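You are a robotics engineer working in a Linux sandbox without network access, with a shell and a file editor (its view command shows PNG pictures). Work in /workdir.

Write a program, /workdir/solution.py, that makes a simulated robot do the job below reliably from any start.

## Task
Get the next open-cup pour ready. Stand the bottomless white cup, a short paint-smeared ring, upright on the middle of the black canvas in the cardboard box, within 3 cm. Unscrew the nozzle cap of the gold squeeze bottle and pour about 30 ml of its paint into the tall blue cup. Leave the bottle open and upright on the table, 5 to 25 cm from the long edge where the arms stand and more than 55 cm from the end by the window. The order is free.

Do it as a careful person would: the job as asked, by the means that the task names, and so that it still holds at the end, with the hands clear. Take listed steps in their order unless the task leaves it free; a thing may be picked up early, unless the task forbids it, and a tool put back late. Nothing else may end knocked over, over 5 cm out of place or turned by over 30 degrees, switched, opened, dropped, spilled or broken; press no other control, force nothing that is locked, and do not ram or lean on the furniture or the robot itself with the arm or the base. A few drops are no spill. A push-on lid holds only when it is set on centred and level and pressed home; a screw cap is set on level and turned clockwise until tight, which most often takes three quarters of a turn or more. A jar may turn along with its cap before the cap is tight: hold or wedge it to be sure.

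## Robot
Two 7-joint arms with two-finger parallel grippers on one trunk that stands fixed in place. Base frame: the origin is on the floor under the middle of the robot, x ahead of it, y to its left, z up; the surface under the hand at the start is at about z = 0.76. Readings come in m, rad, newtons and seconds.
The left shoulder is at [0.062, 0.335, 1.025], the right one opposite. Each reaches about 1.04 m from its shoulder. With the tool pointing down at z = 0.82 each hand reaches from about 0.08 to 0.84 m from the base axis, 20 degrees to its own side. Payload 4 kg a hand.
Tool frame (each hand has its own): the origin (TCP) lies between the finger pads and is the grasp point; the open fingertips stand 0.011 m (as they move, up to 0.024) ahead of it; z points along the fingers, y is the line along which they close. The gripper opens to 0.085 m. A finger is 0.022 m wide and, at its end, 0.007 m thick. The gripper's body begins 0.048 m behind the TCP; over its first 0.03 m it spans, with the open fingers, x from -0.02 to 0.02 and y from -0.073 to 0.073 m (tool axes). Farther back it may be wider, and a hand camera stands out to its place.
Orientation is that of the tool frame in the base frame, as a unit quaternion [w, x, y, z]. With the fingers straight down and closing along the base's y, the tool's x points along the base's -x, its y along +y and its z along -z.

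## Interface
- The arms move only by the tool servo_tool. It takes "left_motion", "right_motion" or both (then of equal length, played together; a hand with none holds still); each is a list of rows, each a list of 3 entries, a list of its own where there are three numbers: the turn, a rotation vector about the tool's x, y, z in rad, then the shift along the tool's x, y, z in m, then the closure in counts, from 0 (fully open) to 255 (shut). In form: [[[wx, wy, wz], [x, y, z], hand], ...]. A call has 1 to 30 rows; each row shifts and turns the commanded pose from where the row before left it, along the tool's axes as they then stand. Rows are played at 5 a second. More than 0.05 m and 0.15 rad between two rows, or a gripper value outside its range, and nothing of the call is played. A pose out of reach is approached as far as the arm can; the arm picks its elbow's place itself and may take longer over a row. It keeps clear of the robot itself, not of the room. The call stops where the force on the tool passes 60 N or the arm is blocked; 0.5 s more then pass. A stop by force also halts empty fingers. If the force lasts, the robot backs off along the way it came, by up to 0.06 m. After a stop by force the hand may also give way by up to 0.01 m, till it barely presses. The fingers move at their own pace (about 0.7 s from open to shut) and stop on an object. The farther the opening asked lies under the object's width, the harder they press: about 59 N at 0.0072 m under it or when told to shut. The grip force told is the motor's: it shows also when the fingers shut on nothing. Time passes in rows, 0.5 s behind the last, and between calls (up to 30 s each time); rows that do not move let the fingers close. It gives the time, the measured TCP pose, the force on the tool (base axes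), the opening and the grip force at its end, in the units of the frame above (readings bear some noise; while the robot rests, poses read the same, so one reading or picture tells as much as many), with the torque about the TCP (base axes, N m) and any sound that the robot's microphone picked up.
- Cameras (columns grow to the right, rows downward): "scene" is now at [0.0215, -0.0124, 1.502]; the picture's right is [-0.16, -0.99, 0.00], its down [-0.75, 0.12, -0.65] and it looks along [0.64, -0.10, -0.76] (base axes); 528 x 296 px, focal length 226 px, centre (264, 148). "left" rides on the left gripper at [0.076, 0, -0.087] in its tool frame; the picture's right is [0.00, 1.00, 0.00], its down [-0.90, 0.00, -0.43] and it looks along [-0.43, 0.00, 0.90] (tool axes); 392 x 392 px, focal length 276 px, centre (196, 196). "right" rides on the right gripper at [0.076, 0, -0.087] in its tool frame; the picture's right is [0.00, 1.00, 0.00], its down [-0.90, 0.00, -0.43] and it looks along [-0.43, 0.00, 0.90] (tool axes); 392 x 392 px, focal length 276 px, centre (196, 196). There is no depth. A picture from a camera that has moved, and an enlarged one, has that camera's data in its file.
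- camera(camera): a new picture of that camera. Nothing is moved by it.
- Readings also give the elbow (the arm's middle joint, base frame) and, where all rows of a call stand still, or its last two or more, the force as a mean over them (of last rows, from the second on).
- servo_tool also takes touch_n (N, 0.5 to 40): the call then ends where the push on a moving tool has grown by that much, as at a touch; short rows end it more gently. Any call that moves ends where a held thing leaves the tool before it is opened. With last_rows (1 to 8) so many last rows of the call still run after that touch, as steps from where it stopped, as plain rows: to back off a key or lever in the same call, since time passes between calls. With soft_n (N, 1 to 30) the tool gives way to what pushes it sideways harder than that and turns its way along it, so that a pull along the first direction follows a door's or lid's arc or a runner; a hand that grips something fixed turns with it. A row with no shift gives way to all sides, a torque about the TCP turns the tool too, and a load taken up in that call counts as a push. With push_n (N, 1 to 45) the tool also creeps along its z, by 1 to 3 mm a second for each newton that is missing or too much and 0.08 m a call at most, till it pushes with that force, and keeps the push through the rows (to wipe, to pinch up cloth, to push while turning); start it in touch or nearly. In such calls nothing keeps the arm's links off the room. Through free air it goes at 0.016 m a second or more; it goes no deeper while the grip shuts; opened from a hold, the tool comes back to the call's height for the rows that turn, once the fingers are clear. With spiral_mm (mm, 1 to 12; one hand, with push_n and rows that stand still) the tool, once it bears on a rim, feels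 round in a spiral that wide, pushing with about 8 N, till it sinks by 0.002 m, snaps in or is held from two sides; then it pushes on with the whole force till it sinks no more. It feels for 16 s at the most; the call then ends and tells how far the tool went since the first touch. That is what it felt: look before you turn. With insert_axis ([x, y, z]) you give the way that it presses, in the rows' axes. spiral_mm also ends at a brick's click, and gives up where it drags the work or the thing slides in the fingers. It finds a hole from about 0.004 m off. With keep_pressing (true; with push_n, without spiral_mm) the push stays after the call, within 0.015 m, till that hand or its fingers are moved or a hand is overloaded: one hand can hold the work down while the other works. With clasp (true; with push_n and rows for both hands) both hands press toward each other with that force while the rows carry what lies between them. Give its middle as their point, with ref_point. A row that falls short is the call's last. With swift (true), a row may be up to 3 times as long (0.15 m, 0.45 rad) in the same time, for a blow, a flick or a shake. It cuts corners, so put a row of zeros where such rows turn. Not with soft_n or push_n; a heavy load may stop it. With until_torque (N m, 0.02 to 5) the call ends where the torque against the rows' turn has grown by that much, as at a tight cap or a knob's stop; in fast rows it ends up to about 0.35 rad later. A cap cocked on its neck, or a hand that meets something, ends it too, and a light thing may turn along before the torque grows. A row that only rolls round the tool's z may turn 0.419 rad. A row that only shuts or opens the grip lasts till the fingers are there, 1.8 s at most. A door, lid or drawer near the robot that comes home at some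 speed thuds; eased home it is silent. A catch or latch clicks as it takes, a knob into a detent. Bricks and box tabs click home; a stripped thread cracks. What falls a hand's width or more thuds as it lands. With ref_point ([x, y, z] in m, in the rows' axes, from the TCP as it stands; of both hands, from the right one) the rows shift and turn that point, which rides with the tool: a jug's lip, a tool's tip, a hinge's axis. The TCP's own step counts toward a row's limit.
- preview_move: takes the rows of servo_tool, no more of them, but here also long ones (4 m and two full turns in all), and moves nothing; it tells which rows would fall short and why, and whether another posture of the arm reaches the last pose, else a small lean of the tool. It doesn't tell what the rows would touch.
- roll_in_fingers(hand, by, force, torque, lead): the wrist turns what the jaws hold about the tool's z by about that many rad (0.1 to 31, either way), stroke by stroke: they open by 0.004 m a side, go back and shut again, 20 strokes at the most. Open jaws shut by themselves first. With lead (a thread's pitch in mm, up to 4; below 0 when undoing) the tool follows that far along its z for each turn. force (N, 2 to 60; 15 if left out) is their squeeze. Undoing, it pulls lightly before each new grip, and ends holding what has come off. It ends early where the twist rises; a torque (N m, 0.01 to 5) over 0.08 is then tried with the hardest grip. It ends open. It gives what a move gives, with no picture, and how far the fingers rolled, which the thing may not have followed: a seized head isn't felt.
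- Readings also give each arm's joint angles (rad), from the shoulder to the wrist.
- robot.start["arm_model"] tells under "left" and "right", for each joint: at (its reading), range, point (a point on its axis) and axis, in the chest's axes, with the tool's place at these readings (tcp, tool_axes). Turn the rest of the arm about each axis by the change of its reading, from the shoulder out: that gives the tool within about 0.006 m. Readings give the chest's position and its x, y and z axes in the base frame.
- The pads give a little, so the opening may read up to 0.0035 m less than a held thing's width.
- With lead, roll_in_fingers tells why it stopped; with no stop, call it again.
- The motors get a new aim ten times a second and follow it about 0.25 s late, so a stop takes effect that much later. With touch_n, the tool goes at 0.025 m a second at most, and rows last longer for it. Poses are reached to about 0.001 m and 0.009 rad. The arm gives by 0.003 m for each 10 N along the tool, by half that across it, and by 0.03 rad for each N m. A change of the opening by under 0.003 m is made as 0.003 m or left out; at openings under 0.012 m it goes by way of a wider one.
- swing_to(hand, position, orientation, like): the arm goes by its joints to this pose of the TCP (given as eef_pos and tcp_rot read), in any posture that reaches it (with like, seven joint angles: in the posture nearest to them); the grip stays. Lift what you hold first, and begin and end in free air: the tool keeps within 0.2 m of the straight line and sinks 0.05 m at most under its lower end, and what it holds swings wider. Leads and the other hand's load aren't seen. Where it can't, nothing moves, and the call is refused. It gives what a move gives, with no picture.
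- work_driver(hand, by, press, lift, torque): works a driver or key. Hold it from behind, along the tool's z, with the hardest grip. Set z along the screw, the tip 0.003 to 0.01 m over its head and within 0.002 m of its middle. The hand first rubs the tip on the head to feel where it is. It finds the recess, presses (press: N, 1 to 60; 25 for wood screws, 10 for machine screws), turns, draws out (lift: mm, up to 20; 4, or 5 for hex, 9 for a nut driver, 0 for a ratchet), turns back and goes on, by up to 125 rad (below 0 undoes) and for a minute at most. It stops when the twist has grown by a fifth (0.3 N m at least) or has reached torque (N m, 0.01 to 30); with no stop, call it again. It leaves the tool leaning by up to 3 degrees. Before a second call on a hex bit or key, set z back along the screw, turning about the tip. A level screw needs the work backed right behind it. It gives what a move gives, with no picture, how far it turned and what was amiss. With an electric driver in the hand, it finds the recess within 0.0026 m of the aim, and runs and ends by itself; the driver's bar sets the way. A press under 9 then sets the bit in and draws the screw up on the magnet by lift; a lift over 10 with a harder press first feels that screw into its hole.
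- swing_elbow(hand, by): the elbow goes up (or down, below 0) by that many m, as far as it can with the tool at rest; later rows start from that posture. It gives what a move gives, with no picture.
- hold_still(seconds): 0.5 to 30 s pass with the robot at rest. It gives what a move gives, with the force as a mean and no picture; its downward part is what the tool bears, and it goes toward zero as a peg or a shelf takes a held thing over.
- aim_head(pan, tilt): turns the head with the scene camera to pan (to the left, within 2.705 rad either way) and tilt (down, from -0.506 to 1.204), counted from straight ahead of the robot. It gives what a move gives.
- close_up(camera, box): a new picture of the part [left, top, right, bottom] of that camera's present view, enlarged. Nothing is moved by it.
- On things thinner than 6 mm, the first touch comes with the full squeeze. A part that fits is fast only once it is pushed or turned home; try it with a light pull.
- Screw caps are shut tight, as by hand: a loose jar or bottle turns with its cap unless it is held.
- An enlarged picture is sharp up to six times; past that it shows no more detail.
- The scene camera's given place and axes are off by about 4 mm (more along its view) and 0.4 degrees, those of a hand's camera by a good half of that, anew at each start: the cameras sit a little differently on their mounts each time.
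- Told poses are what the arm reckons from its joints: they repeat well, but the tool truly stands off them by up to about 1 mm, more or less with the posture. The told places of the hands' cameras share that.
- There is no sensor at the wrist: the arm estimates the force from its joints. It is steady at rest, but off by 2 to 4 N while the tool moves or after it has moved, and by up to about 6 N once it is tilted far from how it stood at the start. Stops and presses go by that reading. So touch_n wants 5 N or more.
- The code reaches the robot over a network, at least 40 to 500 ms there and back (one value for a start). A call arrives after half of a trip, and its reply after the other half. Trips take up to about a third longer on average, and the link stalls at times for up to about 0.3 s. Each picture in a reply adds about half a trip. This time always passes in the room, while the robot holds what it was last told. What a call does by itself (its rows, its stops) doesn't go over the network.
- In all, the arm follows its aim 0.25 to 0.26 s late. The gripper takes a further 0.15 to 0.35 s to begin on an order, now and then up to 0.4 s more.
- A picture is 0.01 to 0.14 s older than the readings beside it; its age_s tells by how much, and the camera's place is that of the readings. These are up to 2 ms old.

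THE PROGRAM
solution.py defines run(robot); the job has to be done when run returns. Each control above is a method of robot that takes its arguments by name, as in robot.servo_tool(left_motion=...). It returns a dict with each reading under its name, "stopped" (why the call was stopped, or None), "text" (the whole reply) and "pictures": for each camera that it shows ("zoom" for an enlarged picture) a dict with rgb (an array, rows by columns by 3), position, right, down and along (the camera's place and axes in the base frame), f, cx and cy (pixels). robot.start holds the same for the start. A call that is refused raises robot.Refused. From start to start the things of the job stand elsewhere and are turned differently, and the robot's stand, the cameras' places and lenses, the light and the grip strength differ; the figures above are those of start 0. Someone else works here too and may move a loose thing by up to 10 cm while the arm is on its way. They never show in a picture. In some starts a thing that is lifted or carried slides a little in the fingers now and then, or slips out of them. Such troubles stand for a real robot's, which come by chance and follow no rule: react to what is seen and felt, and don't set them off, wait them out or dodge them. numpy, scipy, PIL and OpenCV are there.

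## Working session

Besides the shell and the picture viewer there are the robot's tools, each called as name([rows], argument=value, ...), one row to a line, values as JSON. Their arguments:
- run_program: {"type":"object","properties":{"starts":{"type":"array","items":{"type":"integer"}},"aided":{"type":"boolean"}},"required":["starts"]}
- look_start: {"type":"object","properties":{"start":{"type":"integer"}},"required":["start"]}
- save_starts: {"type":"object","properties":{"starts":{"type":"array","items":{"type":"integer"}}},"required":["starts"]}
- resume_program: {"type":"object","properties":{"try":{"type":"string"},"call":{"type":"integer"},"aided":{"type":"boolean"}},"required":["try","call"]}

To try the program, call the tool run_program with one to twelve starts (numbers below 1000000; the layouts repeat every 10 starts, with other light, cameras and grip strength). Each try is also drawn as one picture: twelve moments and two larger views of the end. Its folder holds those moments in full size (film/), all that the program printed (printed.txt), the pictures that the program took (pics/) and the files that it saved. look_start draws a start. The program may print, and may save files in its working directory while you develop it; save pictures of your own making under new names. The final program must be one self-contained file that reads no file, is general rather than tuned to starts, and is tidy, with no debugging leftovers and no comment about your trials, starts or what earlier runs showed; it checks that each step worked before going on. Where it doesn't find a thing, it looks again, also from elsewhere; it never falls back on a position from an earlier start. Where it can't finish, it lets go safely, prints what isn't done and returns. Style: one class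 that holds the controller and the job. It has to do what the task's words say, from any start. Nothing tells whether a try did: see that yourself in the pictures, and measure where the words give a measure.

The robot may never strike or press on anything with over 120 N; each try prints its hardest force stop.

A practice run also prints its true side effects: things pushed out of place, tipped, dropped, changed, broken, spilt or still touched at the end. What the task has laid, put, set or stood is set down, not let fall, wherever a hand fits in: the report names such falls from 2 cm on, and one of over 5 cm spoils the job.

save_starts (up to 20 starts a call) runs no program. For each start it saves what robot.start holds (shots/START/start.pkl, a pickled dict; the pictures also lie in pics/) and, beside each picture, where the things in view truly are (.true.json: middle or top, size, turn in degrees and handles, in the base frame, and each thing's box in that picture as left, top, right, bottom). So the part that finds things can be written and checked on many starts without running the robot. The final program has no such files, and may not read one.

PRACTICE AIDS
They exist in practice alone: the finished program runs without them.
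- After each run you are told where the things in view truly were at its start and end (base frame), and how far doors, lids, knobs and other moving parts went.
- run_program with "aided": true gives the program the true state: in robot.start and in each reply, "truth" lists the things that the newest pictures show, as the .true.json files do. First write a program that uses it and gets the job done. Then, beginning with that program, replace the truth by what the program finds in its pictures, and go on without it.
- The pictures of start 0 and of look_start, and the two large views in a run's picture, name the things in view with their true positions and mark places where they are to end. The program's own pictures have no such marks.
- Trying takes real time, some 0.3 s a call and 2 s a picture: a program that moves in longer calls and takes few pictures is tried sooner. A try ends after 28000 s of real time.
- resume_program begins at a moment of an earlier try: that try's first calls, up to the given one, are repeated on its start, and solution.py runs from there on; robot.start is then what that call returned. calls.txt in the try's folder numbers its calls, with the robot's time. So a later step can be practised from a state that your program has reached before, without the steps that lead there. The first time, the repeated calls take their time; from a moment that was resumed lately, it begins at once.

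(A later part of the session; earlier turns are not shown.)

```bash
cd /workdir/dev; sed -n 420,1000p main.py
```

```text
        _, edge, slope, seen = max(lines, key=lambda line: line[0])
        depths = np.arange(0.1, 0.6, 0.003)
        tints = along(warm, edge + slope * ys + depths[:, None], TABLE)
        cardboard = (tints > np.nanmedian(tints[0]) + 0.08).sum(1) > 35
        if len(seen) < 50 or not cardboard.any():
            return False
        self.edge, self.edge_slope, self.edge_span = edge, slope, (seen.min(), seen.max())
        self.wall = depths[cardboard.argmax()]
        return True

    def survey(self, thing):
        """Finds a thing on the table with the head camera, or else from where the hands wait."""
        for camera, pan in (("scene", 0.0), ("scene", 0.4), ("scene", -0.4), ("left", 0.0), ("right", 0.0)):
            self.aim_head(pan)
            view = self.look(camera)
            xy = self.spot(view, thing, self.strip())
            if xy is not None:
                closer = self.zoom(camera, view, self.solid(xy, ((0, 0.09), (BULK[thing][1], 0.09))))
                xy = self.spot(closer, thing, self.near(xy, 0.03))
            if xy is not None:
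                self.places[thing] = xy
                return xy
        raise RuntimeError(f"the {thing} was not found")

    def aim_head(self, pan, tilt=0.92):
        if np.abs(np.array(self.state["head pan, tilt"]) - [pan, tilt]).max() > 0.03:
            self.call("aim_head", pan=pan, tilt=tilt)

    def glance(self, *things):
        """Updates the places of things that the head camera sees; returns how far any has moved."""
        view, moved = self.look("scene"), 0.0
        for thing in things:
            xy = self.spot(view, thing, self.near(self.places[thing]) if thing in self.places else self.strip())
            if xy is not None:
                moved = max(moved, np.linalg.norm(xy - self.places.get(thing, xy)))
                self.places[thing] = xy
        return moved

    def find_canvas(self, picture, guess, reach):
        """The middle of the dark square that stands out most within reach of the guess, or None."""
        image, yaws = self.brightness(picture, 1), np.arange(0.0, 90.0, 6.0)
        dark, plain = np.nanpercentile(self.sample(image, self.project(picture, self.lifted(self.near(guess, 0.25), CANVAS_TOP))), (8, 55))
        image = ((image - dark) / max(plain - dark, 0.1)).clip(0, 1)
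        for step, band in ((0.012, 0.016), (0.004, 0.007), (0.0015, 0.004)):
            grid, found = self.near(guess, reach, step).reshape(-1, 2), []
            for yaw in yaws:
                contrasts, weights = [], []
                for side in range(4):
                    _, along, out = self.axes(yaw + 90 * side).T
                    facing = out[:2] @ (picture["position"][:2] - guess) > CANVAS_SIDE / 2
                    border = (self.lifted(grid, CANVAS_TOP - CANVAS_DEPTH * facing)[:, None]
                              + CANVAS_SIDE * (out / 2 + np.linspace(-0.47, 0.47, 24)[:, None] * along))
                    outer, inner = (self.sample(image, self.project(picture, border + way * band * out)) for way in (1, -1))
                    contrasts.append(np.nan_to_num(outer - inner).mean(1))
                    weights.append(0.3 if facing else 1.0)  # a side that faces the camera ends in shadow
                contrast = np.average(contrasts, 0, weights)
                found.append((contrast.max(), yaw, grid[contrast.argmax()]))
            contrast, yaw, guess = max(found, key=lambda square: square[0])
            reach, yaws = 1.5 * step, yaw + np.linspace(-1, 1, 7) * (yaws[1] - yaws[0])
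        self.last_share = contrast, yaw  # DEV
        return guess if contrast > 0.2 else None

    def check_seat(self):
        """Sees how the bottle sits in the right hand; returns how far it has slid or leans, at its mouth."""
        picture = self.look("right")
        position, axes = self.pose("right")
        gold = -self.blueness(picture)

        def shade(x, y, z):
            return self.sample(gold, self.project(picture, position + np.stack(np.broadcast_arrays(x, y, z), -1) @ axes.T))

        slide, ahead, lean = (grid.reshape(-1, 1) for grid in np.meshgrid(
            np.arange(-0.012, 0.046, 0.001), np.arange(-0.014, 0.0141, 0.002), np.arange(-0.24, 0.25, 0.04)))
        heights = np.linspace(0.085, BOTTLE[2][0], 18)
        radii, along = np.interp(heights, *zip(*BOTTLE)), heights - BOTTLE_GRIP - slide
        x, z = along * np.cos(lean), ahead + along * np.sin(lean)
        turned = radii / (z - CAMERA[2])  # seen from close by, the outline lies before the axis
        y, z = radii * np.sqrt(1 - turned ** 2), z - radii * turned
        falls = sum(np.nan_to_num(shade(x, side * (y - 0.0007), z) - shade(x, side * (y + 0.0007), z)).clip(-0.2, 0.2)
                    for side in (1, -1))
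        best = falls.mean(1).argmax()
        self.last_share = falls[best].mean(), slide[best, 0], ahead[best, 0], lean[best, 0]  # DEV
        if falls[best].mean() < 0.1:
            raise RuntimeError("the bottle is not seen between the fingers")
        axis = np.array([math.cos(lean[best, 0]), 0, math.sin(lean[best, 0])])
        self.mouth = np.array([0, 0, ahead[best, 0]]) + (MOUTH - BOTTLE_GRIP - slide[best, 0]) * axis
        neck = self.mouth - 0.006 * axis
        self.neck = np.nanmedian(shade(neck[0], np.linspace(-0.008, 0.008, 9), neck[2] - 0.015))
        return np.linalg.norm(self.mouth - [MOUTH - BOTTLE_GRIP, 0, 0])

    def track(self, hand, thing, foot=TABLE):
        """Finds a thing again with a hand's camera; fails if it is gone or has been moved."""
        xy = self.spot(self.look(hand), thing, self.near(self.places[thing], 0.04), foot)
        if xy is None or np.linalg.norm(xy - self.places[thing]) > 0.03:
            raise RuntimeError(f"the {thing} is no longer where it was")
        self.places[thing] = xy
        return xy

    # -------------------------------------------------------------- the ring

    def over_canvas(self, back, height, pitch=None):
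        """The left hand's pose this far short of the canvas's middle, pointing away from its shoulder."""
        away = self.canvas[:2] - SHOULDER["left"][:2]
        away /= np.linalg.norm(away)
        heading = math.degrees(math.atan2(away[1], away[0]))
        return self.lifted(self.canvas[:2] - back * away, height), self.axes(heading, pitch or self.pitch)

    def ring_pitch(self):
        """The steepest pitch of the hand at which the arm still reaches the canvas's middle."""
        for pitch in range(42, 25, -1):
            if self.posture("left", self.over_canvas(-0.005, CANVAS_TOP + RING_GRIP + 0.02, pitch))[2] < 0.722:
                return pitch
        raise RuntimeError("the canvas is out of reach")

    def way_to_ring(self, xy, heading, foot=TABLE):
        """The left hand's poses down to a ring: aloft, far, close, gripping, and aloft again."""
        axes = self.axes(heading, self.pitch)
        grasp = self.lifted(xy, foot + RING_GRIP)
        far, close = grasp - 0.12 * axes[:, 2], grasp - 0.07 * axes[:, 2]
        return [(position, axes) for position in (self.lifted(far[:2], 1.1), far, close, grasp, self.lifted(xy, 1.1))]

    def plan_ring(self, xy):
        options = [(self.room("left", self.filled(self.way_to_ring(xy, heading)), skip=["ring"]), abs(heading + 50) * 5e-5, heading)
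                   for heading in range(-170, 180, 10)]
        return self.choose(options, "take the ring")

    def pick_ring(self):
        self.glance("cup", "bottle")
        xy = self.survey("ring")
        heading = self.plan_ring(xy)
        aloft, far = self.way_to_ring(xy, heading)[:2]
        self.swing("left", aloft)
        self.grip("left", OPEN)
        self.look("scene")  # DEV
        self.move("left", far)
        self.move("left", self.way_to_ring(self.track("left", "ring"), heading)[2])
        _, _, close, grasp, aloft = self.way_to_ring(self.track("left", "ring"), heading)
        self.move("left", close)
        if self.play("left", [grasp], step=0.01, touch_n=10):
            self.move("left", close)
            raise RuntimeError("the hand met something on its way to the ring")
        self.take("left", "ring", RING_WIDTH, 0.006)
        self.look("left")  # DEV
        self.move("left", self.raised("left", TABLE + 0.09), step=0.012)
        self.look("left")  # DEV
        self.move("left", aloft)

    def place_ring(self):
        view = self.look("scene")
        self.canvas = self.find_canvas(self.zoom("scene", view, self.circle(self.on_table(self.wall + 0.33, 0.0), CANVAS_TOP, 0.36)), None)
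        if not self.held["left"]:
            self.pitch = self.ring_pitch()
            self.pick_ring()
        self.swing("left", self.over_canvas(0.3, 1.12))
        self.find_canvas(self.look("left"), None)
        self.move("left", self.over_canvas(0.2, 1.06), self.over_canvas(0.1, 0.99))
        self.find_canvas(self.look("left"), None)
        self.raise_elbow("left", 0.01)
        self.move("left", self.over_canvas(0.02, 0.92))
        self.set_down("left", self.over_canvas(0, CANVAS_TOP + RING_GRIP))
        self.release("left", OPEN)
        self.places.pop("ring")
        self.move("left", self.over_canvas(0.05, 0.92), step=0.015)
        self.look("left")
        self.move("left", self.over_canvas(0.12, 1.0))
        self.look("left")
        self.move("left", self.over_canvas(0.2, 1.06), self.over_canvas(0.3, 1.12))
        self.look("left")
        self.park("left")

    # ------------------------------------------------------------ the bottle

    def beside(self, xy, heading, back=0.0, lift=0.0):
        """The right hand's pose for a bottle that stands at xy, or this far back and up from it."""
        axes = self.axes(heading)
        return self.lifted(xy, TABLE + BOTTLE_GRIP + lift) - back * axes[:, 2], axes

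    def way_to_bottle(self, xy, heading):
        return [self.beside(xy, heading, back, lift) for back, lift in ((0.11, 0.2), (0.11, 0), (0.06, 0), (0, 0))]

    def plan_bottle(self, xy):
        options = [(self.room("right", self.filled(self.way_to_bottle(xy, heading)), AROUND_BOTTLE, skip=["bottle"]),
                    abs(heading - 80) * 1e-4, heading) for heading in range(10, 160, 5)]
        return self.choose(options, "take the bottle")

    def hold_bottle(self):
        """Grips the bottle from the side with the right hand, unless it is held already."""
        if self.held["right"]:
            return
        self.park("left")
        self.park("right")
        self.glance("cup")
        xy = self.survey("bottle")
        heading = self.plan_bottle(xy)
        aloft, far = self.way_to_bottle(xy, heading)[:2]
        self.grip("right", AROUND_BOTTLE)
        self.move("right", self.raised("right", 1.1), (self.lifted(aloft[0][:2], 1.1), aloft[1]), aloft)
        self.raise_elbow("right")
        self.look("scene")  # DEV
        self.move("right", far)
        self.move("right", self.way_to_bottle(self.track("right", "bottle"), heading)[2], step=0.02)
        self.move("right", *self.way_to_bottle(self.track("right", "bottle"), heading)[2:], step=0.012)
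        self.take("right", "bottle", BOTTLE_WIDTH, 0.009)
        self.look("right")  # DEV

    def heading(self, hand):
        pointing = self.pose(hand)[1][:, 2]
        return math.degrees(math.atan2(pointing[1], pointing[0]))

    def stand_bottle(self, xy, heading):
        """Carries the bottle to a place, low where the way is free, and stands it there without letting go."""
        start, start_heading = self.pose("right")[0][:2], self.heading("right")

        def way(lift):
            return self.between(self.beside(start, start_heading, 0, lift), self.beside(xy, heading, 0, lift), 0.05, 0.3)

        lift = 0.03 if self.room("right", way(0.03), BOTTLE_WIDTH) > 0.02 else 0.14
        self.move("right", self.beside(start, start_heading, 0, lift), step=0.02)
        self.move("right", *way(lift), step=0.025)
        self.raise_elbow("right")
        self.look("right")  # DEV
        self.set_down("right", self.beside(xy, heading))

    def over_cap(self, xy, heading, height):
        """The left hand's pose over a place, fingers down and closing along the heading."""
        options = [(self.lifted(xy, height), self.axes(heading + side, 90)) for side in (90, -90)]
        return min(options, key=lambda pose: abs(self.posture("left", pose)[0][6]))

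    def bring_bottle_into_reach(self):
        """Moves the bottle, if need be, to where the left hand gets over its cap."""
        here, heading = self.pose("right")[0][:2], self.heading("right")
        self.glance("cup")
        places = [here] + [self.on_table(depth, y) for depth in np.arange(0.06, 0.23, 0.04) for y in np.arange(-0.32, 0.25, 0.04)]
        options = []
        for xy in places:
            reach = self.posture("left", self.over_cap(xy, 90, TABLE + 0.22))[2]
            if reach < 0.712:
                for turned in ([heading] if xy is here else range(30, 140, 15)):
                    margin = self.room("right", [self.beside(xy, turned, 0, lift) for lift in (0, 0.135)], BOTTLE_WIDTH)
                    cost = 0.03 * np.linalg.norm(xy - here) + abs(turned - heading) * 3e-5 + 0.01 * (xy is not here)
                    options.append((margin, cost, (xy, turned)))
        xy, turned = self.choose(options, "open the bottle", 0.06)
        if xy is not here or self.pose("right")[0][2] > TABLE + BOTTLE_GRIP + 0.015:
            self.stand_bottle(xy, turned)

    def unscrew(self):
        xy, heading = self.pose("right")[0][:2], self.heading("right")
        hover = self.over_cap(xy, heading, TABLE + 0.22)
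        self.swing("left", (np.array([0.36, 0.15, 1.08]), hover[1]))
        self.move("left", hover)
        self.look("left")
        self.look("right")
        self.grip("left", AROUND_CAP)
        grasp = self.over_cap(xy, heading, TABLE + CAP_FOOT + CAP_GRIP)
        if self.play("left", [grasp], step=0.01, touch_n=10):
            raise RuntimeError("the fingers met the cap from above")
        self.grip("left", CAP_WIDTH - 0.003)
        for _ in range(3):
            reply = self.call("roll_in_fingers", hand="left", by=-12, force=30, torque=1.5, lead=-3)
            self.closure["left"] = 255 if reply["left_opening"] < CAP_WIDTH + 0.002 else 120
            if "come off" in reply["text"]:
                break
        else:
            raise RuntimeError("the cap did not come off")
        self.held["left"] = "cap", self.state["left_opening"]
        self.move("left", self.raised("left", TABLE + 0.215), step=0.01)
        self.look("right")
        self.cap_off = True

    def put_aside(self):
        """Stands what the left hand holds on a free place of the table."""
        if not self.held["left"]:
            return
        thing = self.held["left"][0]
        grip, opening, aloft = (CAP_GRIP, AROUND_CAP, 0.215) if thing == "cap" else (RING_GRIP, OPEN, 0.34)
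        position, axes = self.pose("left")
        self.glance("cup")
        right = self.body("right", self.pose("right"), BOTTLE_WIDTH)
        options = []
        for depth in np.arange(0.06, self.wall - 0.05, 0.04):
            for y in np.arange(-0.2, self.edge_span[1] - 0.1, 0.04):
                xy = self.on_table(depth, y)
                poses = [(self.lifted(xy, TABLE + height), axes) for height in (grip, 0.1, aloft)]
                options.append((self.room("left", poses, opening, other=right), 0.03 * np.linalg.norm(xy - position[:2]), poses))
        down, _, over = self.choose(options, f"put the {thing} down", 0.06)
        self.move("left", over)
        self.set_down("left", down)
        self.release("left", opening)
        self.move("left", over)

    def open_bottle(self):
        if not self.cap_off:
            self.hold_bottle()
            self.bring_bottle_into_reach()
            self.unscrew()
        self.put_aside()

    # -------------------------------------------------------------- the pour

    def tilted(self, heading, sign, tilt):
        """The right hand's pose with the bottle tilted over the cup; at no tilt it waits beside it."""
        axes = self.axes(heading, 0, sign * tilt)
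        forward = sign * self.axes(heading)[:, 1]
        tilts = (0, 25, 50, 60, 70, 80, 90)
        short = np.interp(tilt, tilts, (0.105, 0.05, 0.004, 0.004, 0.004, 0.004, 0.004))
        height = np.interp(tilt, tilts, (0.185, 0.145, 0.095, 0.08, 0.06, 0.042, 0.03))
        lip = self.lifted(self.places["cup"], TABLE + CUP[1][0] + height) - short * forward
        return lip - axes @ (self.mouth + [0, sign * MOUTH_RADIUS, 0]), axes

    def watching(self, bearing, lift=0.0):
        """The left hand's pose with its camera looking down into the cup from a bearing."""
        axes = self.axes(bearing + 180, 55)
        outward = self.axes(bearing)[:, 2]
        return self.lifted(self.places["cup"], TABLE + 0.39 + lift) + 0.115 * outward - axes @ CAMERA, axes

    def plan_pour(self):
        options = []
        for heading in range(30, 155, 10):
            for sign in (1, -1):
                poses = [self.tilted(heading, sign, tilt) for tilt in (0, 25, 50, 70, 90, 115)]
                margin = self.room("right", poses, BOTTLE_WIDTH, skip=["cup"])
                if margin > 0:
                    right = np.vstack([self.body("right", pose, BOTTLE_WIDTH) for pose in poses])
                    for bearing in (heading, heading - sign * 30, heading - sign * 60):
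                        watch = self.room("left", [self.watching(bearing, lift) for lift in (0, 0.07)], skip=["cup"], other=right)
                        cost = abs(heading - 90) * 5e-5 + abs(bearing - heading) * 3e-5
                        options.append((min(margin, 2 * watch), cost, (heading, sign, bearing)))
        return self.choose(options, "pour")

    def pour(self):
        self.hold_bottle()
        self.mouth = np.array([MOUTH - BOTTLE_GRIP, 0, 0])
        self.glance("cup")
        heading, sign, bearing = self.plan_pour()
        self.move("left", self.raised("left", 1.06))
        self.swing("left", self.watching(bearing, 0.07))
        self.move("left", self.watching(bearing))
        self.track("left", "cup")
        self.move("left", self.watching(bearing))
        view = self.look("left")
        self.zoom("left", view, self.solid(self.places["cup"], ((0, 0.035), (0.11, 0.052))))
        waiting = self.tilted(heading, sign, 0)
        self.move("right", self.raised("right", waiting[0][2]), waiting, step=0.025)
        self.raise_elbow("right")
        self.track("left", "cup")
        self.look("right")
        self.move("right", *(self.tilted(heading, sign, tilt) for tilt in (25, 50, 55)))
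        self.zoom("left", view, self.solid(self.places["cup"], ((0, 0.035), (0.11, 0.052))))
        self.look("right")
        self.look("scene")
        self.move("right", *(self.tilted(heading, sign, tilt) for tilt in (50, 25, 0)))
        self.park("left")

    def leave_bottle(self):
        self.hold_bottle()
        self.glance("cup")
        here, heading = self.pose("right")[0][:2], self.heading("right")
        options = []
        for depth in (0.11, 0.15, 0.19):
            for y in np.arange(max(self.edge_span[0] + 0.6, -0.5), self.edge_span[1] - 0.1, 0.04):
                xy = self.on_table(depth, y)
                for turned in range(30, 140, 15):
                    holding = self.room("right", [self.beside(xy, turned, 0, lift) for lift in (0, 0.135)], BOTTLE_WIDTH)
                    leaving = self.room("right", [self.beside(xy, turned, back, lift) for back, lift in ((0, 0), (0.08, 0), (0.08, 0.2))], AROUND_BOTTLE)
                    cost = 0.03 * np.linalg.norm(xy - here) + abs(turned - heading) * 3e-5 + 0.1 * abs(depth - 0.15)
                    options.append((min(holding, leaving), cost, (xy, turned)))
        xy, turned = self.choose(options, "leave the bottle")
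        self.stand_bottle(xy, turned)
        self.release("right", AROUND_BOTTLE)
        self.move("right", self.beside(xy, turned, 0.08), step=0.015)
        self.track("right", "bottle")
        self.park("right")

    # --------------------------------------------------------------- the job

    def get_ready(self):
        self.park("right")
        self.park("left")
        for pan, tilt in ((0.0, 0.92), (-0.2, 0.8), (0.2, 1.05)):
            self.aim_head(pan, tilt)
            if self.find_table(self.look("scene")):
                break
        else:
            raise RuntimeError("the table and the box were not found")
        self.survey("cup")
        self.survey("bottle")

    def attempt(self, step, tries=4):
        """Tries a step until it works, with the empty hands drawn back after each failure."""
        for _ in range(tries):
            try:
                step()
                return True
            except RuntimeError as trouble:
                print(f"{step.__name__}: {trouble}")
                self.look("scene"), self.look("left"), self.look("right")  # DEV
            for hand in SIDE:
                with suppress(RuntimeError):
                    self.park(hand)
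        return False

    def run(self):
        if not self.attempt(self.get_ready):
            print("Not done: the whole job.")
            return
        undone = []
        if not self.attempt(self.place_ring):
            undone.append("standing the ring on the canvas")
            self.attempt(self.put_aside)
        if not self.attempt(self.open_bottle):
            undone += ["opening the bottle", "pouring"]
        elif not self.attempt(self.pour):
            undone.append("pouring")
        if not self.attempt(self.leave_bottle):
            undone.append("leaving the bottle in its place")
        print("Not done: " + "; ".join(undone) + "." if undone else "The job is done.")


def run(robot):
    PourSetup(robot).run()
```

```bash
cd /workdir/dev; cat wrap.py; cat lg.sh ls.py show.py; ls /workdir /workdir/runs
```

```text
import pickle, traceback, time
np.set_printoptions(precision=4, suppress=True, linewidth=220)
NAMES = {'ring': 'bottomless plastic cup', 'cup': 'blue rinsing cup', 'bottle': 'gold paint bottle', 'cap': 'gold paint bottle nozzle cap', 'canvas': 'wet black canvas'}


class Dev(PourSetup):
    n = 0
    truth = {}
    log = None

    def say(self, *a):
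        if self.log is None: Dev.log = open('log.txt', 'w')
        print(*a, file=self.log, flush=True)

    def call(self, control, **k):
        who = [f.name for f in traceback.extract_stack()[:-1] if f.name not in ('call', 'run', 'play', '<module>', 'attempt', '_run_code', '_run_module_as_main')][-3:]
        self.n += 1
        try:
            r = super().call(control, **k)
        except RuntimeError as e:
            self.say(self.n, who, 'REFUSED', e); raise
        for t in r.get('truth') or []:
            old = self.truth.get(t['name'])
            if old and t['name'] in NAMES.values() and (np.linalg.norm(np.subtract(old['centre'], t['centre'])) > 0.003 or abs(old['tilt'] - t['tilt']) > 2):
                self.say('      MOVED', t['name'], old['centre'], '->', t['centre'], 'tilt', t['tilt'])
            self.truth[t['name']] = t
        hand = k.get('hand') or ('left' if 'left_motion' in k else 'right' if 'right_motion' in k else None)
        head = f"{self.n} {self.state['clock']} {'>'.join(who)} {control}"
        if hand:
            s = self.state
            self.say(head, hand, s[hand + '_eef_pos'], 'q', np.round(s[hand + '_joint angles'], 2), 'el', s[hand + '_elbow'][2], 'F', s[hand + '_force'], 'op', s[hand + '_opening'], s[hand + '_grip_force'], (r['stopped'] or '')[:150], r['text'][-110:].replace('\n', '|') if control == 'roll_in_fingers' else '')
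        else:
            self.say(head, k)
        for c, p in r.get('pictures', {}).items():
            p = dict(p); p['rgb'] = cv2.imencode('.png', p['rgb'][:, :, ::-1])[1]
            pickle.dump({'pic': p, 'who': who, 'cam': k.get('camera'), 'zoom': c == 'zoom', 's': {a: b for a, b in self.state.items() if a not in ('pictures', 'text')}, 'truth': dict(self.truth)}, open(f'p{self.n:03d}.pkl', 'wb'))
        return r

    def true(self, thing):
        t = self.truth.get(NAMES[thing]); return None if t is None else np.array(t['centre'])

    def spot(self, picture, thing, grid, *a, **k):
        xy = super().spot(picture, thing, grid, *a, **k); t = self.true(thing)
        self.say('    spot', thing, xy, getattr(self, 'last_share', ''), 'err', None if xy is None or t is None else (xy - t[:2]) * 1000, 'true', t)
        return xy

    def choose(self, options, what, *a):
        c = super().choose(options, what, *a)
        self.say('    choose', what, [(round(o[0], 3), round(o[1], 3)) for o in options if o[2] is c][:1], c if not what.startswith('put the') else c[0][0], 'of', sum(o[0] > 0.003 for o in options))
        return c

    def find_table(self, p):
        r = super().find_table(p); self.say('    table', r, self.edge, self.edge_slope, self.edge_span, self.wall, self.truth.get('table front edge')); return r

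    def find_canvas(self, p, g):
        return self.true('canvas')[:2]


def run(robot):
    d = Dev(robot)
    try:
        d.run()
    except Exception:
        d.say(traceback.format_exc()); print(traceback.format_exc()[-600:])
#!/bin/bash
grep -v "camera {\|close_up {" /workdir/runs/$1/log.txt | sed -e 's/np.float64//g; s/servo_tool//; s/  */ /g; s/the force on the tool changed by as much as you asked.*/TOUCH/' | cut -c1-${4:-215} | sed -n "${2:-1},${3:-400}p"
import sys,glob
from show import load
for f in sorted(glob.glob(f'../runs/{sys.argv[1]}/p[0-9]*.pkl')):
    d=load(f)
    if d['cam'] in sys.argv[2:]: print(f[-8:-4],d['cam'],'Z' if d['zoom'] else '','>'.join(d['who'][:-1]),d['s'].get(d['cam']+'_eef_pos',''),end=' | ')
print()
import sys,pickle,cv2,numpy as np
def load(f):
    d=pickle.load(open(f,'rb')); p=d['pic']
    if p['rgb'].ndim<3: p['rgb']=cv2.imdecode(p['rgb'],1)[:,:,::-1].copy()
    return d
if __name__=='__main__':
    a=sys.argv[1].split(':'); cols=int(a[0]); W=int(a[1]) if len(a)>1 else 528
    ims=[]
    for f in sys.argv[2:]:
        im=load(f)['pic']['rgb'][:,:,::-1]; s=W/im.shape[1]; im=cv2.resize(im,None,fx=s,fy=s,interpolation=cv2.INTER_CUBIC).copy()
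        cv2.putText(im,'/'.join(f.split('/')[-2:]),(3,14),0,0.45,(0,0,255),1); ims.append(im)
    H=max(i.shape[0] for i in ims); rows=(len(ims)+cols-1)//cols
    M=np.zeros((rows*H,cols*W,3),np.uint8)
    for k,i in enumerate(ims): M[k//cols*H:k//cols*H+i.shape[0],k%cols*W:k%cols*W+i.shape[1]]=i[:,:W]
    cv2.imwrite('/tmp/m.png',M)
/workdir:
dev
pics
runs
shots
solution.py
start0

/workdir/runs:
002_start0
003_start0
004_start0
005_start0
006_start0
007_start0
008_start0
009_start21
009_start27
010_start0
011_start21
011_start24
011_start26
011_start27
```

```bash
cd /workdir/dev; ls ../runs/006_start0 ../runs/007_start0 | head -150 | tr '\n' ' '; python show.py 2:520 ../runs/011_start24/p089.pkl ../runs/011_start24/p094.pkl ../runs/011_start24/p095.pkl ../runs/011_start24/p096.pkl; python ls.py 011_start24 left right scene
```

```text
../runs/006_start0: calls.txt cup0.pkl cup0.png film film.png pics printed.txt r0.pkl r0.png r1.pkl r1.png solution.py t88.pkl t88.png t90.pkl t90.png t92.pkl t92.png t94.pkl t94.png t96.pkl t96.png u00.pkl u00.png u01.pkl u01.png u02.pkl u02.png u03.pkl u03.png u04.pkl u04.png u05.pkl u05.png u06.pkl u06.png u07.pkl u07.png u08.pkl u08.png u09.pkl u09.png u10.pkl u10.png u11.pkl u11.png  ../runs/007_start0: calls.txt cup0.pkl cup0.png film film.png pics printed.txt solution.py spill.pkl spill.png v00.pkl v00.png v01.pkl v01.png v02.pkl v02.png v9.pkl v9.png p006 scene  get_ready  | p007 scene  get_ready>survey  | p008 scene Z get_ready>survey  | p009 scene  get_ready>survey  | p010 scene Z get_ready>survey  | p011 scene  place_ring  | p012 scene Z place_ring  | p013 scene  pick_ring>glance  | p014 scene  pick_ring>survey  | p015 scene Z pick_ring>survey  | p018 scene  place_ring>pick_ring  | p020 left  pick_ring>track [0.4734, 0.1449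, 0.8535] | p022 left  pick_ring>track [0.5025, 0.1517, 0.8252] | p026 left  place_ring>pick_ring [0.5578, 0.1617, 0.785] | p028 left  place_ring>pick_ring [0.5578, 0.1615, 0.8506] | p031 left  place_ring [0.6857, 0.1005, 1.1203] | p033 left  place_ring [0.8727, 0.0319, 0.9883] | p039 left  place_ring [0.9191, 0.0145, 0.9207] | p041 left  place_ring [0.8547, 0.0384, 0.9995] | p043 left  place_ring [0.6859, 0.1014, 1.1203] | p046 scene  hold_bottle>glance  | p047 scene  hold_bottle>survey  | p048 scene Z hold_bottle>survey  | p051 scene  open_bottle>hold_bottle  | p053 right  hold_bottle>track [0.3985, -0.4292, 0.8346] | p055 right  hold_bottle>track [0.3929, -0.3777, 0.8353] | p058 right  open_bottle>hold_bottle [0.4034, -0.3199, 0.835] | p059 scene  bring_bottle_into_reach>glance  | p063 right  bring_bottle_into_reach>stand_bottle [0.4026, -0.2004, 0.8647] | p068 left  open_bottle>unscrew [0.4031, -0.1996, 0.9795] | p069 right  open_bottle>unscrew [0.4035, -0.2002, 0.8352] | p075 right  open_bottle>unscrew [0.4033, -0.2002, 0.8353] | p076 scene  put_aside>glance  | p082 scene  pour>glance  | p086 left  pour>track [0.4155, 0.1116, 1.0349] | p088 left  pour [0.3999, 0.1121, 1.0348] | p089 left Z pour [0.3999, 0.1121, 1.0348] | p091 left  pour>track [0.4, 0.1123, 1.0348] | p092 right  pour [0.4969, -0.0332, 0.9726] | p094 left Z pour [0.4002, 0.1123, 1.0347] | p095 right  pour [0.4561, -0.0259, 0.9213] | p096 scene  pour  | p101 scene  leave_bottle>glance  | p104 right  leave_bottle>stand_bottle [0.4937, -0.1099, 0.8648] | p109 right  leave_bottle>track [0.4723, -0.1883, 0.8352] | 
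```

View /tmp/m.png

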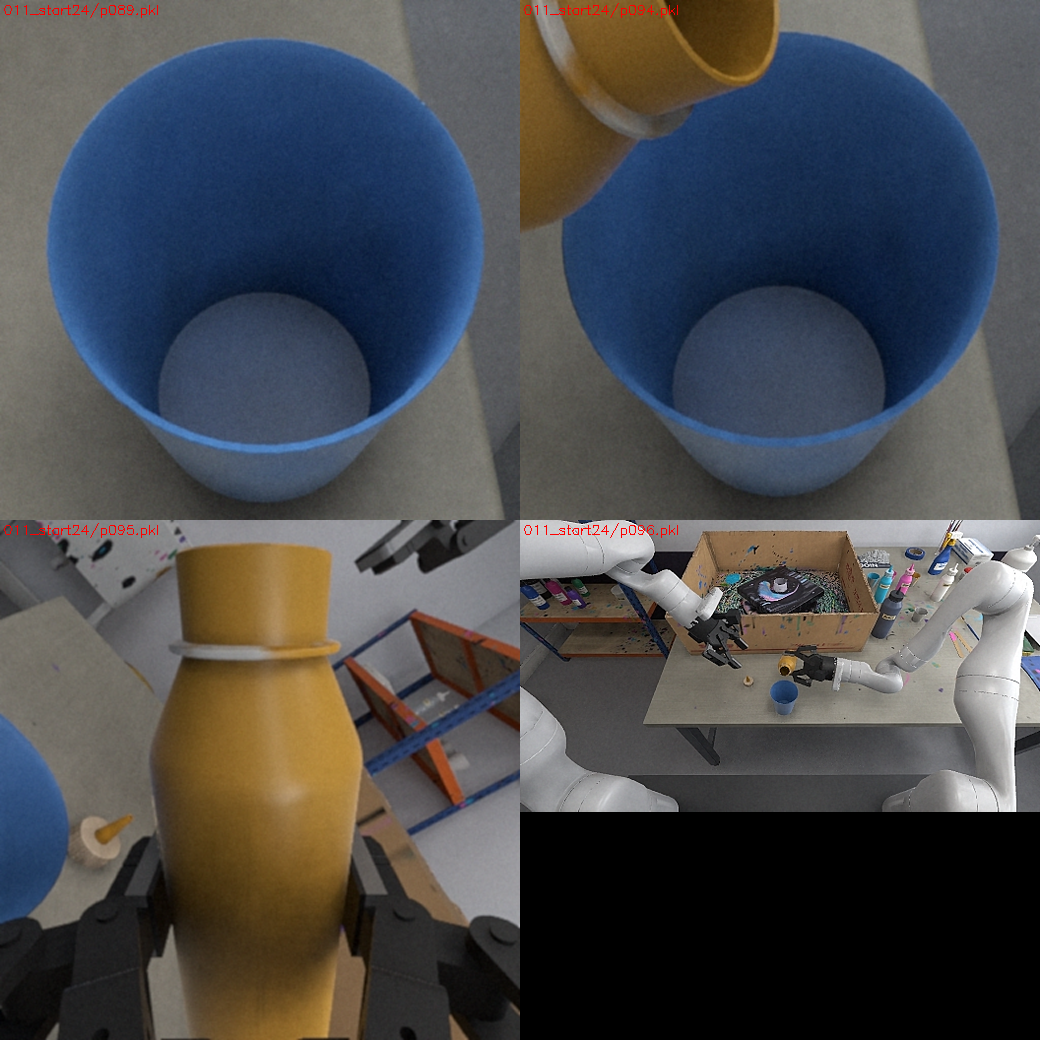

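```bash
cd /workdir/dev; cat ../runs/006_start0/printed.txt | tail -40; cat ../runs/007_start0/printed.txt | tail -20; python - <<'E'
import cv2,numpy as np
fs=['006_start0/'+n for n in 'cup0 t92 t94 t96 u00 u01 u02 u03 u05 u07 u09 u11'.split()]+['007_start0/'+n for n in 'v00 v01 v02 v9'.split()]
ims=[cv2.resize(cv2.imread(f'../runs/{f}.png'),(300,300)) for f in fs]
for i,f in zip(ims,fs): cv2.putText(i,f[-4:],(3,14),0,0.5,(0,0,255),1)
cv2.imwrite('/tmp/m.png',np.vstack([np.hstack(ims[k:k+4]) for k in range(0,16,4)]))
E
```

```text
[213.325  127.0772]
go right [0.3605 0.037  0.9116] err [ 0.0005  0.0002 -0.0001] 0.0046 None q [-0.682, 1.997, -1.433, 2.234, 1.843, 0.161, -1.389] F [1.2, 0.4, -0.1] t 194.7 []
88 0
go right [0.361  0.037  0.9145] err [ 0.0001 -0.     -0.0005] 0.0057 None q [-0.684, 2.04, -1.477, 2.246, 1.871, 0.222, -1.447] F [0.4, 0.8, -1.3] t 196.4 []
90 0
go right [0.3616 0.037  0.9174] err [-0.0004  0.0001  0.0004] 0.0034 None q [-0.679, 2.016, -1.475, 2.241, 1.824, 0.204, -1.452] F [0.8, 0.2, -0.5] t 198.1 []
92 0
go right [0.3622 0.037  0.9203] err [0.0006 0.0001 0.    ] 0.0015 None q [-0.677, 2.014, -1.485, 2.239, 1.806, 0.209, -1.475] F [1.6, 0.4, -0.9] t 199.8 []
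94 13
go right [0.363  0.037  0.9231] err [-0.0011 -0.0005  0.0002] 0.002 None q [-0.675, 1.998, -1.482, 2.248, 1.88, 0.199, -1.593] F [-0.2, 0.1, 0.0] t 201.6 []
96 1314
204.4 [-0.3, 0.1, -0.2]
206.5 [-0.3, 0.2, -0.1]
208.9 [-0.2, 0.1, 0.0]
211.6 [-0.2, 0.1, -0.1]
214.7 [-0.3, 0.2, 0.0]
217.9 [-0.3, 0.1, 0.1]
221.5 [-0.3, 0.0, 0.1]
225.4 [-0.3, 0.2, 0.2]
229.6 [-0.2, 0.3, 0.1]
234.2 [-0.3, 0.1, 0.2]
238.9 [-0.2, 0.3, 0.1]
244.1 [-0.2, 0.2, 0.2]
{'name': 'blue rinsing cup', 'centre': [0.452, 0.037, 0.815], 'size': [0.089, 0.087, 0.11], 'yaw': -139.0, 'tilt': 0, 'foot_top_z': [0.76, 0.87]} {'name': 'gold paint bottle', 'centre': [0.365, 0.036, 0.922], 'size': [0.052, 0.052, 0.158], 'yaw': 107.0, 'tilt': 96, 'foot_top_z': [0.882, 0.963]}
[213.18   127.1241]
go right [0.361  0.037  0.9052] err [-0.0003 -0.0003 -0.0003] 0.0032 None q [-0.682, 1.955, -1.367, 2.232, 2.049, 0.08, -1.276] F [1.1, 1.0, -0.6] t 246.6 []
go right [ 0.361  -0.113   0.9052] err [ 0.0006 -0.0005 -0.0002] 0.0022 None q [-0.955, 1.45, -0.89, 2.208, 2.334, -0.654, -1.566] F [2.0, 0.9, -0.8] t 255.2 []
go right [ 0.3843 -0.113   0.9295] err [-0.0004  0.0012 -0.0003] 0.0045 None q [-0.808, 1.239, -0.733, 2.168, 2.115, -0.899, -2.402] F [1.5, 2.1, -1.4] t 257.4 []
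```

View /tmp/m.png

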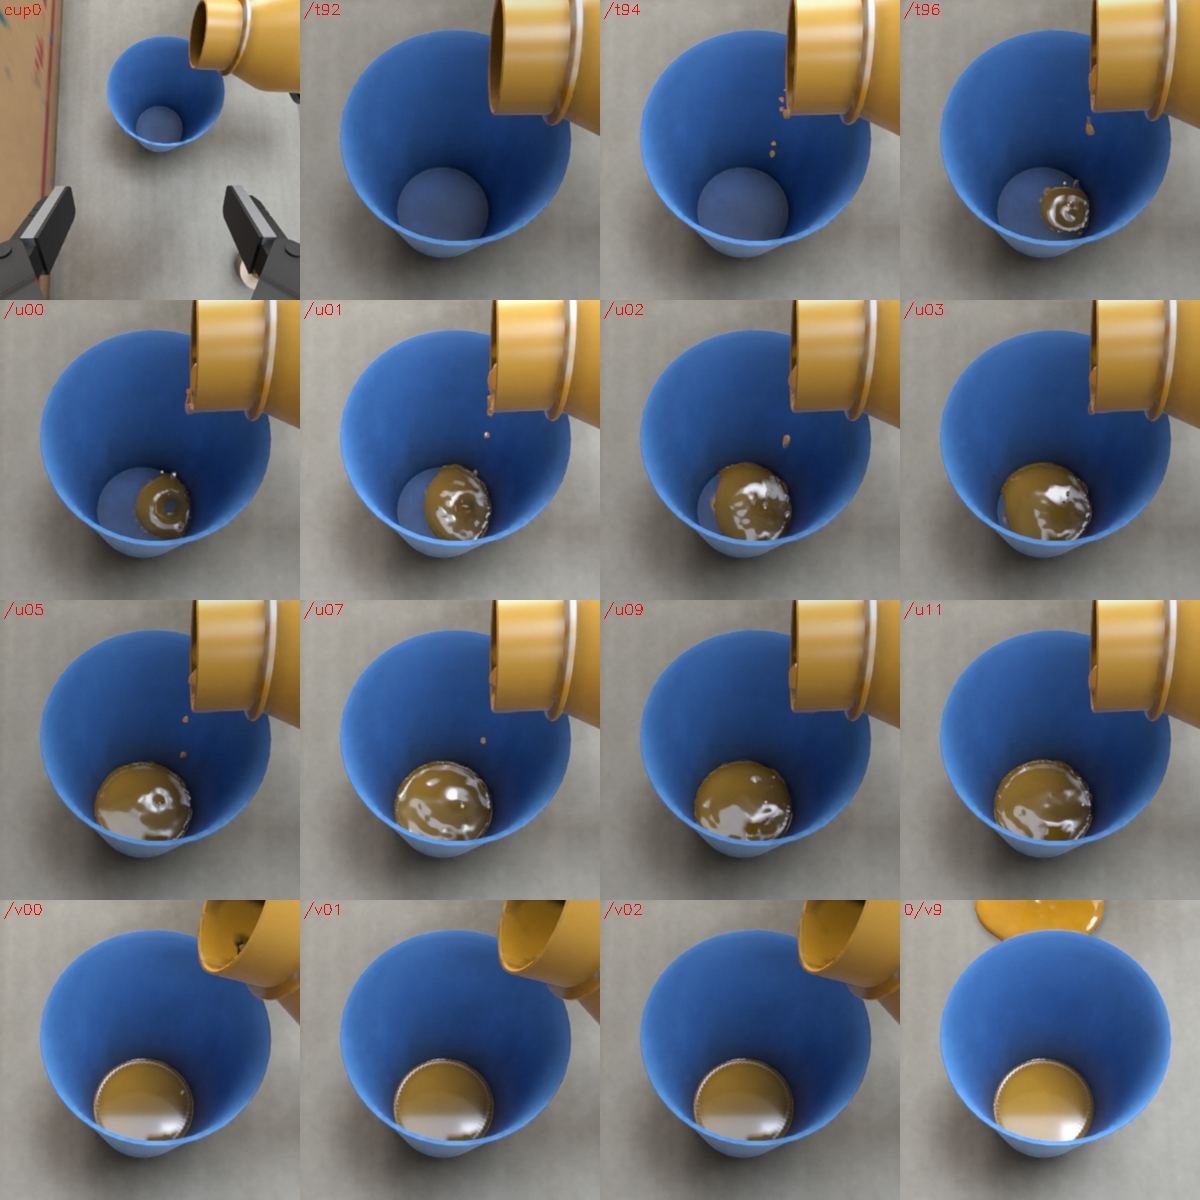

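```bash
cd /workdir/dev; grep -h -B1 "REFUSED" ../runs/011_start2*/log.txt | cut -c1-330 | head -40; cat t7.py | head -60; cat t5.py; cat kin.py | head -50
```

```text
29 67.2 place_ring>pick_ring>move servo_tool left [0.4507, 0.1137, 1.1002] q [ 0.92  0.05 -0.08  1.97 -2.18 -0.99  1.47] el 1.4449 F [0.7, 1.0, -0.2] op 0.0569 5.3  
30 ['place_ring', 'swing', 'go'] REFUSED swing_to was refused: it found no way there; nothing moved
31 ['place_ring', 'swing', 'go'] REFUSED swing_to was refused: it found no way there; nothing moved
32 ['place_ring', 'swing', 'go'] REFUSED swing_to was refused: it found no way there; nothing moved
--
37 67.2 place_ring>zoom close_up {'camera': 'scene', 'box': [186, 64, 341, 150]}
38 ['place_ring', 'swing', 'go'] REFUSED swing_to was refused: it found no way there; nothing moved
39 ['place_ring', 'swing', 'go'] REFUSED swing_to was refused: it found no way there; nothing moved
40 ['place_ring', 'swing', 'go'] REFUSED swing_to was refused: it found no way there; nothing moved
--
45 67.2 place_ring>zoom close_up {'camera': 'scene', 'box': [186, 64, 341, 150]}
46 ['place_ring', 'swing', 'go'] REFUSED swing_to was refused: it found no way there; nothing moved
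47 ['place_ring', 'swing', 'go'] REFUSED swing_to was refused: it found no way there; nothing moved
48 ['place_ring', 'swing', 'go'] REFUSED swing_to was refused: it found no way there; nothing moved
--
53 67.2 place_ring>zoom close_up {'camera': 'scene', 'box': [186, 64, 341, 150]}
54 ['place_ring', 'swing', 'go'] REFUSED swing_to was refused: it found no way there; nothing moved
55 ['place_ring', 'swing', 'go'] REFUSED swing_to was refused: it found no way there; nothing moved
56 ['place_ring', 'swing', 'go'] REFUSED swing_to was refused: it found no way there; nothing moved
--
    choose take the ring [(np.float64(0.048), 0.006)] 70 of 8
16 ['pick_ring', 'swing', 'go'] REFUSED swing_to was refused: it found no way there; nothing moved
17 ['pick_ring', 'swing', 'go'] REFUSED swing_to was refused: it found no way there; nothing moved
--
32 70.8 place_ring>pick_ring>move servo_tool left [0.3117, 0.2274, 1.1003] q [ 1.05  0.18 -0.02  1.82 -2.54 -1.74  0.76] el 1.438 F [1.4, 1.9, 0.2] op 0.056 4.0  
33 ['place_ring', 'swing', 'go'] REFUSED swing_to was refused: it found no way there; nothing moved
34 ['place_ring', 'swing', 'go'] REFUSED swing_to was refused: it found no way there; nothing moved
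35 ['place_ring', 'swing', 'go'] REFUSED swing_to was refused: it found no way there; nothing moved
--
40 70.8 place_ring>zoom close_up {'camera': 'scene', 'box': [190, 61, 336, 143]}
41 ['place_ring', 'swing', 'go'] REFUSED swing_to was refused: it found no way there; nothing moved
42 ['place_ring', 'swing', 'go'] REFUSED swing_to was refused: it found no way there; nothing moved
43 ['place_ring', 'swing', 'go'] REFUSED swing_to was refused: it found no way there; nothing moved
--
48 70.8 place_ring>zoom close_up {'camera': 'scene', 'box': [190, 61, 336, 143]}
49 ['place_ring', 'swing', 'go'] REFUSED swing_to was refused: it found no way there; nothing moved
50 ['place_ring', 'swing', 'go'] REFUSED swing_to was refused: it found no way there; nothing moved
51 ['place_ring', 'swing', 'go'] REFUSED swing_to was refused: it found no way there; nothing moved
--
56 70.8 place_ring>zoom close_up {'camera': 'scene', 'box': [190, 61, 336, 143]}
from t5 import *
import collections
rng=np.random.default_rng(int(sys.argv[1]))
class J(PourSetup):
    def choose(self,o,w,*a):
        c=PourSetup.choose(o,w,*a); self.m=[x[0] for x in o if x[2] is c][0]; return c
def moved(j,thing):
    while 1:
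        a=rng.uniform(0,6.28); xy=j.places[thing]+rng.uniform(0.05,0.1)*np.array([np.cos(a),np.sin(a)]); r=BULK[thing][0]
        if r<j.depth(xy)<0.3-r-0.01 and xy[1]<j.edge_span[1]-r and all(np.linalg.norm(xy-v)>r+BULK[k][0]+0.01 for k,v in j.places.items() if k!=thing):
            j.places[thing]=xy; return
for i in range(10):
    out=[]
    for thing in sys.argv[2].split(','):
      for n in range(int(sys.argv[3])):
        j=job(i); j.__class__=J
        if n: moved(j,thing)
        t0=time.time(); xy=j.places[thing]
        try:
            if thing=='ring': c=j.plan_ring(xy)
            elif thing=='bottle': j.places.pop('ring'); c=j.plan_bottle(xy)
            else: j.places.pop('ring'); j.places.pop('bottle'); c=j.plan_pour()
            out.append(f'{c}:{j.m*1000:.0f}')
        except RuntimeError: out.append(f'FAIL{np.round([j.depth(xy),xy[1]],2)}')
    print(i,*out,'t',round(time.time()-t0,2))
import sys,time
from main import *
np.set_printoptions(precision=3,suppress=True,linewidth=200)
class R: start=None
L=[((.386,.329),(.44,.029),(.437,-.163),.28,.047,.52),((.442,.029),(.371,-.135),(.447,-.452),.28,-.053,.42),((.467,.422),(.322,.12),(.458,-.101),.28,-.003,.47),((.384,.336),(.388,.067),(.362,-.232),.28,.047,.52),((.554,.163),(.38,-.013),(.404,-.318),.33,-.003,.47),((.288,.269),(.359,-.11),(.413,-.493),.23,-.053,.42),((.449,.114),(.261,.194),(.341,-.166),.23,.047,.52),((.311,.228),(.33,.336),(.503,.001),.28,.047,.52),((.406,.308),(.315,-.016),(.356,-.217),.23,-.003,.47),((.463,.165),(.456,-.128),(.33,-.369),.23,.047,.52)]
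def job(i):
    j=PourSetup(R); l=L[i]; j.places={k:np.array(v) for k,v in zip(('ring','cup','bottle'),l)}
    j.edge=l[3]; j.edge_slope=0; j.wall=0.3; j.edge_span=(-0.9,l[5]); j.canvas=np.array([l[3]+0.638,l[4]]); j.mouth=np.array([0.083,0,0]); j.pitch=j.ring_pitch(); return j
if __name__=='__main__':
  for i in range(10):
    j=job(i); j.places.pop('ring'); xy=j.places['bottle']
    print(i,'bottle',np.array([j.room('right',[j.beside(xy,h,b,l) for b,l in ((0.15,0.25),(0.15,0.1),(0.15,0),(0.08,0),(0,0))],AROUND_BOTTLE,skip=['bottle']) for h in range(-20,170,10)]))
import numpy as np, pickle
from scipy.spatial.transform import Rotation as Rot
def rotv(v): return Rot.from_rotvec(v).as_matrix()
def axrot(a,t):
    K=np.array([[0,-a[2],a[1]],[a[2],0,-a[0]],[-a[1],a[0],0]])
    return np.eye(3)+np.sin(t)*K+(1-np.cos(t))*K@K
class Arm:
    def __init__(s,start,hand):
        m=start['arm_model'][hand]
        C=np.array(start['chest axes']).T; c=np.array(start['chest position'])
        s.at=np.array(m['at']); s.ax=np.array(m['axis'])@C.T; s.ax/=np.linalg.norm(s.ax,axis=1)[:,None]
        s.pt=np.array(m['point'])@C.T+c; s.tcp=C@np.array(m['tcp'])+c; s.R=C@np.array(m['tool_axes']).T
        s.lo,s.hi=np.array(m['range']).T
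    def fk(s,q):
        R=np.eye(3);t=np.zeros(3);P=[];A=[]
        for i in range(7):
            P.append(R@s.pt[i]+t);A.append(R@s.ax[i])
            r=axrot(s.ax[i],q[i]-s.at[i])
            t=R@(s.pt[i]-r@s.pt[i])+t;R=R@r
        return R@s.tcp+t,R@s.R,np.array(P),np.array(A)
    def ik(s,p,R,q0,n=60):
        q=np.array(q0,float)
        for _ in range(n):
            t,r,P,A=s.fk(q)
            e=np.r_[p-t,0.3*Rot.from_matrix(R@r.T).as_rotvec()]
            if np.linalg.norm(e)<3e-4: return q
            J=np.vstack([np.cross(A,t-P).T,0.3*A.T])
            d=J.T@np.linalg.solve(J@J.T+1e-4*np.eye(6),e)
            d*=min(1,0.4/np.abs(d).max())
            q=np.clip(q+d,s.lo+0.02,s.hi-0.02)
        return None
def frame(az,pitch):
    z=np.array([np.cos(az)*np.cos(pitch),np.sin(az)*np.cos(pitch),-np.sin(pitch)])
    x=np.array([np.cos(az)*np.sin(pitch),np.sin(az)*np.sin(pitch),np.cos(pitch)])
    return np.column_stack([x,np.cross(z,x),z])
if __name__=='__main__':
    np.set_printoptions(precision=3,suppress=True,linewidth=200)
    s0=pickle.load(open('../shots/0/start.pkl','rb'))
    L=Arm(s0,'left');Rr=Arm(s0,'right')
    for i in range(10):
        s=pickle.load(open(f'../shots/{i}/start.pkl','rb'))
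        print(s['left_joint angles'],L.fk(s['left_joint angles'])[0]-s['left_eef_pos'],s['right_joint angles'],Rr.fk(s['right_joint angles'])[0]-s['right_eef_pos'],s['left_tcp_rot'],s['right_tcp_rot'])
    print(L.fk(np.zeros(7)));print(Rr.fk(np.zeros(7)))
    for c in [(0.967,-0.003),(0.918,-0.053),(0.868,0.047)]:
        az=np.arctan2(c[1]-0.335,c[0]-0.062)
        for pit in (55,50,45,40,37,35,30):
            q=L.ik(np.array([*c,0.875]),frame(az,np.radians(pit)),[0.35,1.1,0,0.8,0,0.5,0])
            print(c,pit,q, None if q is None else L.fk(q)[2][[3,5]].ravel())
```

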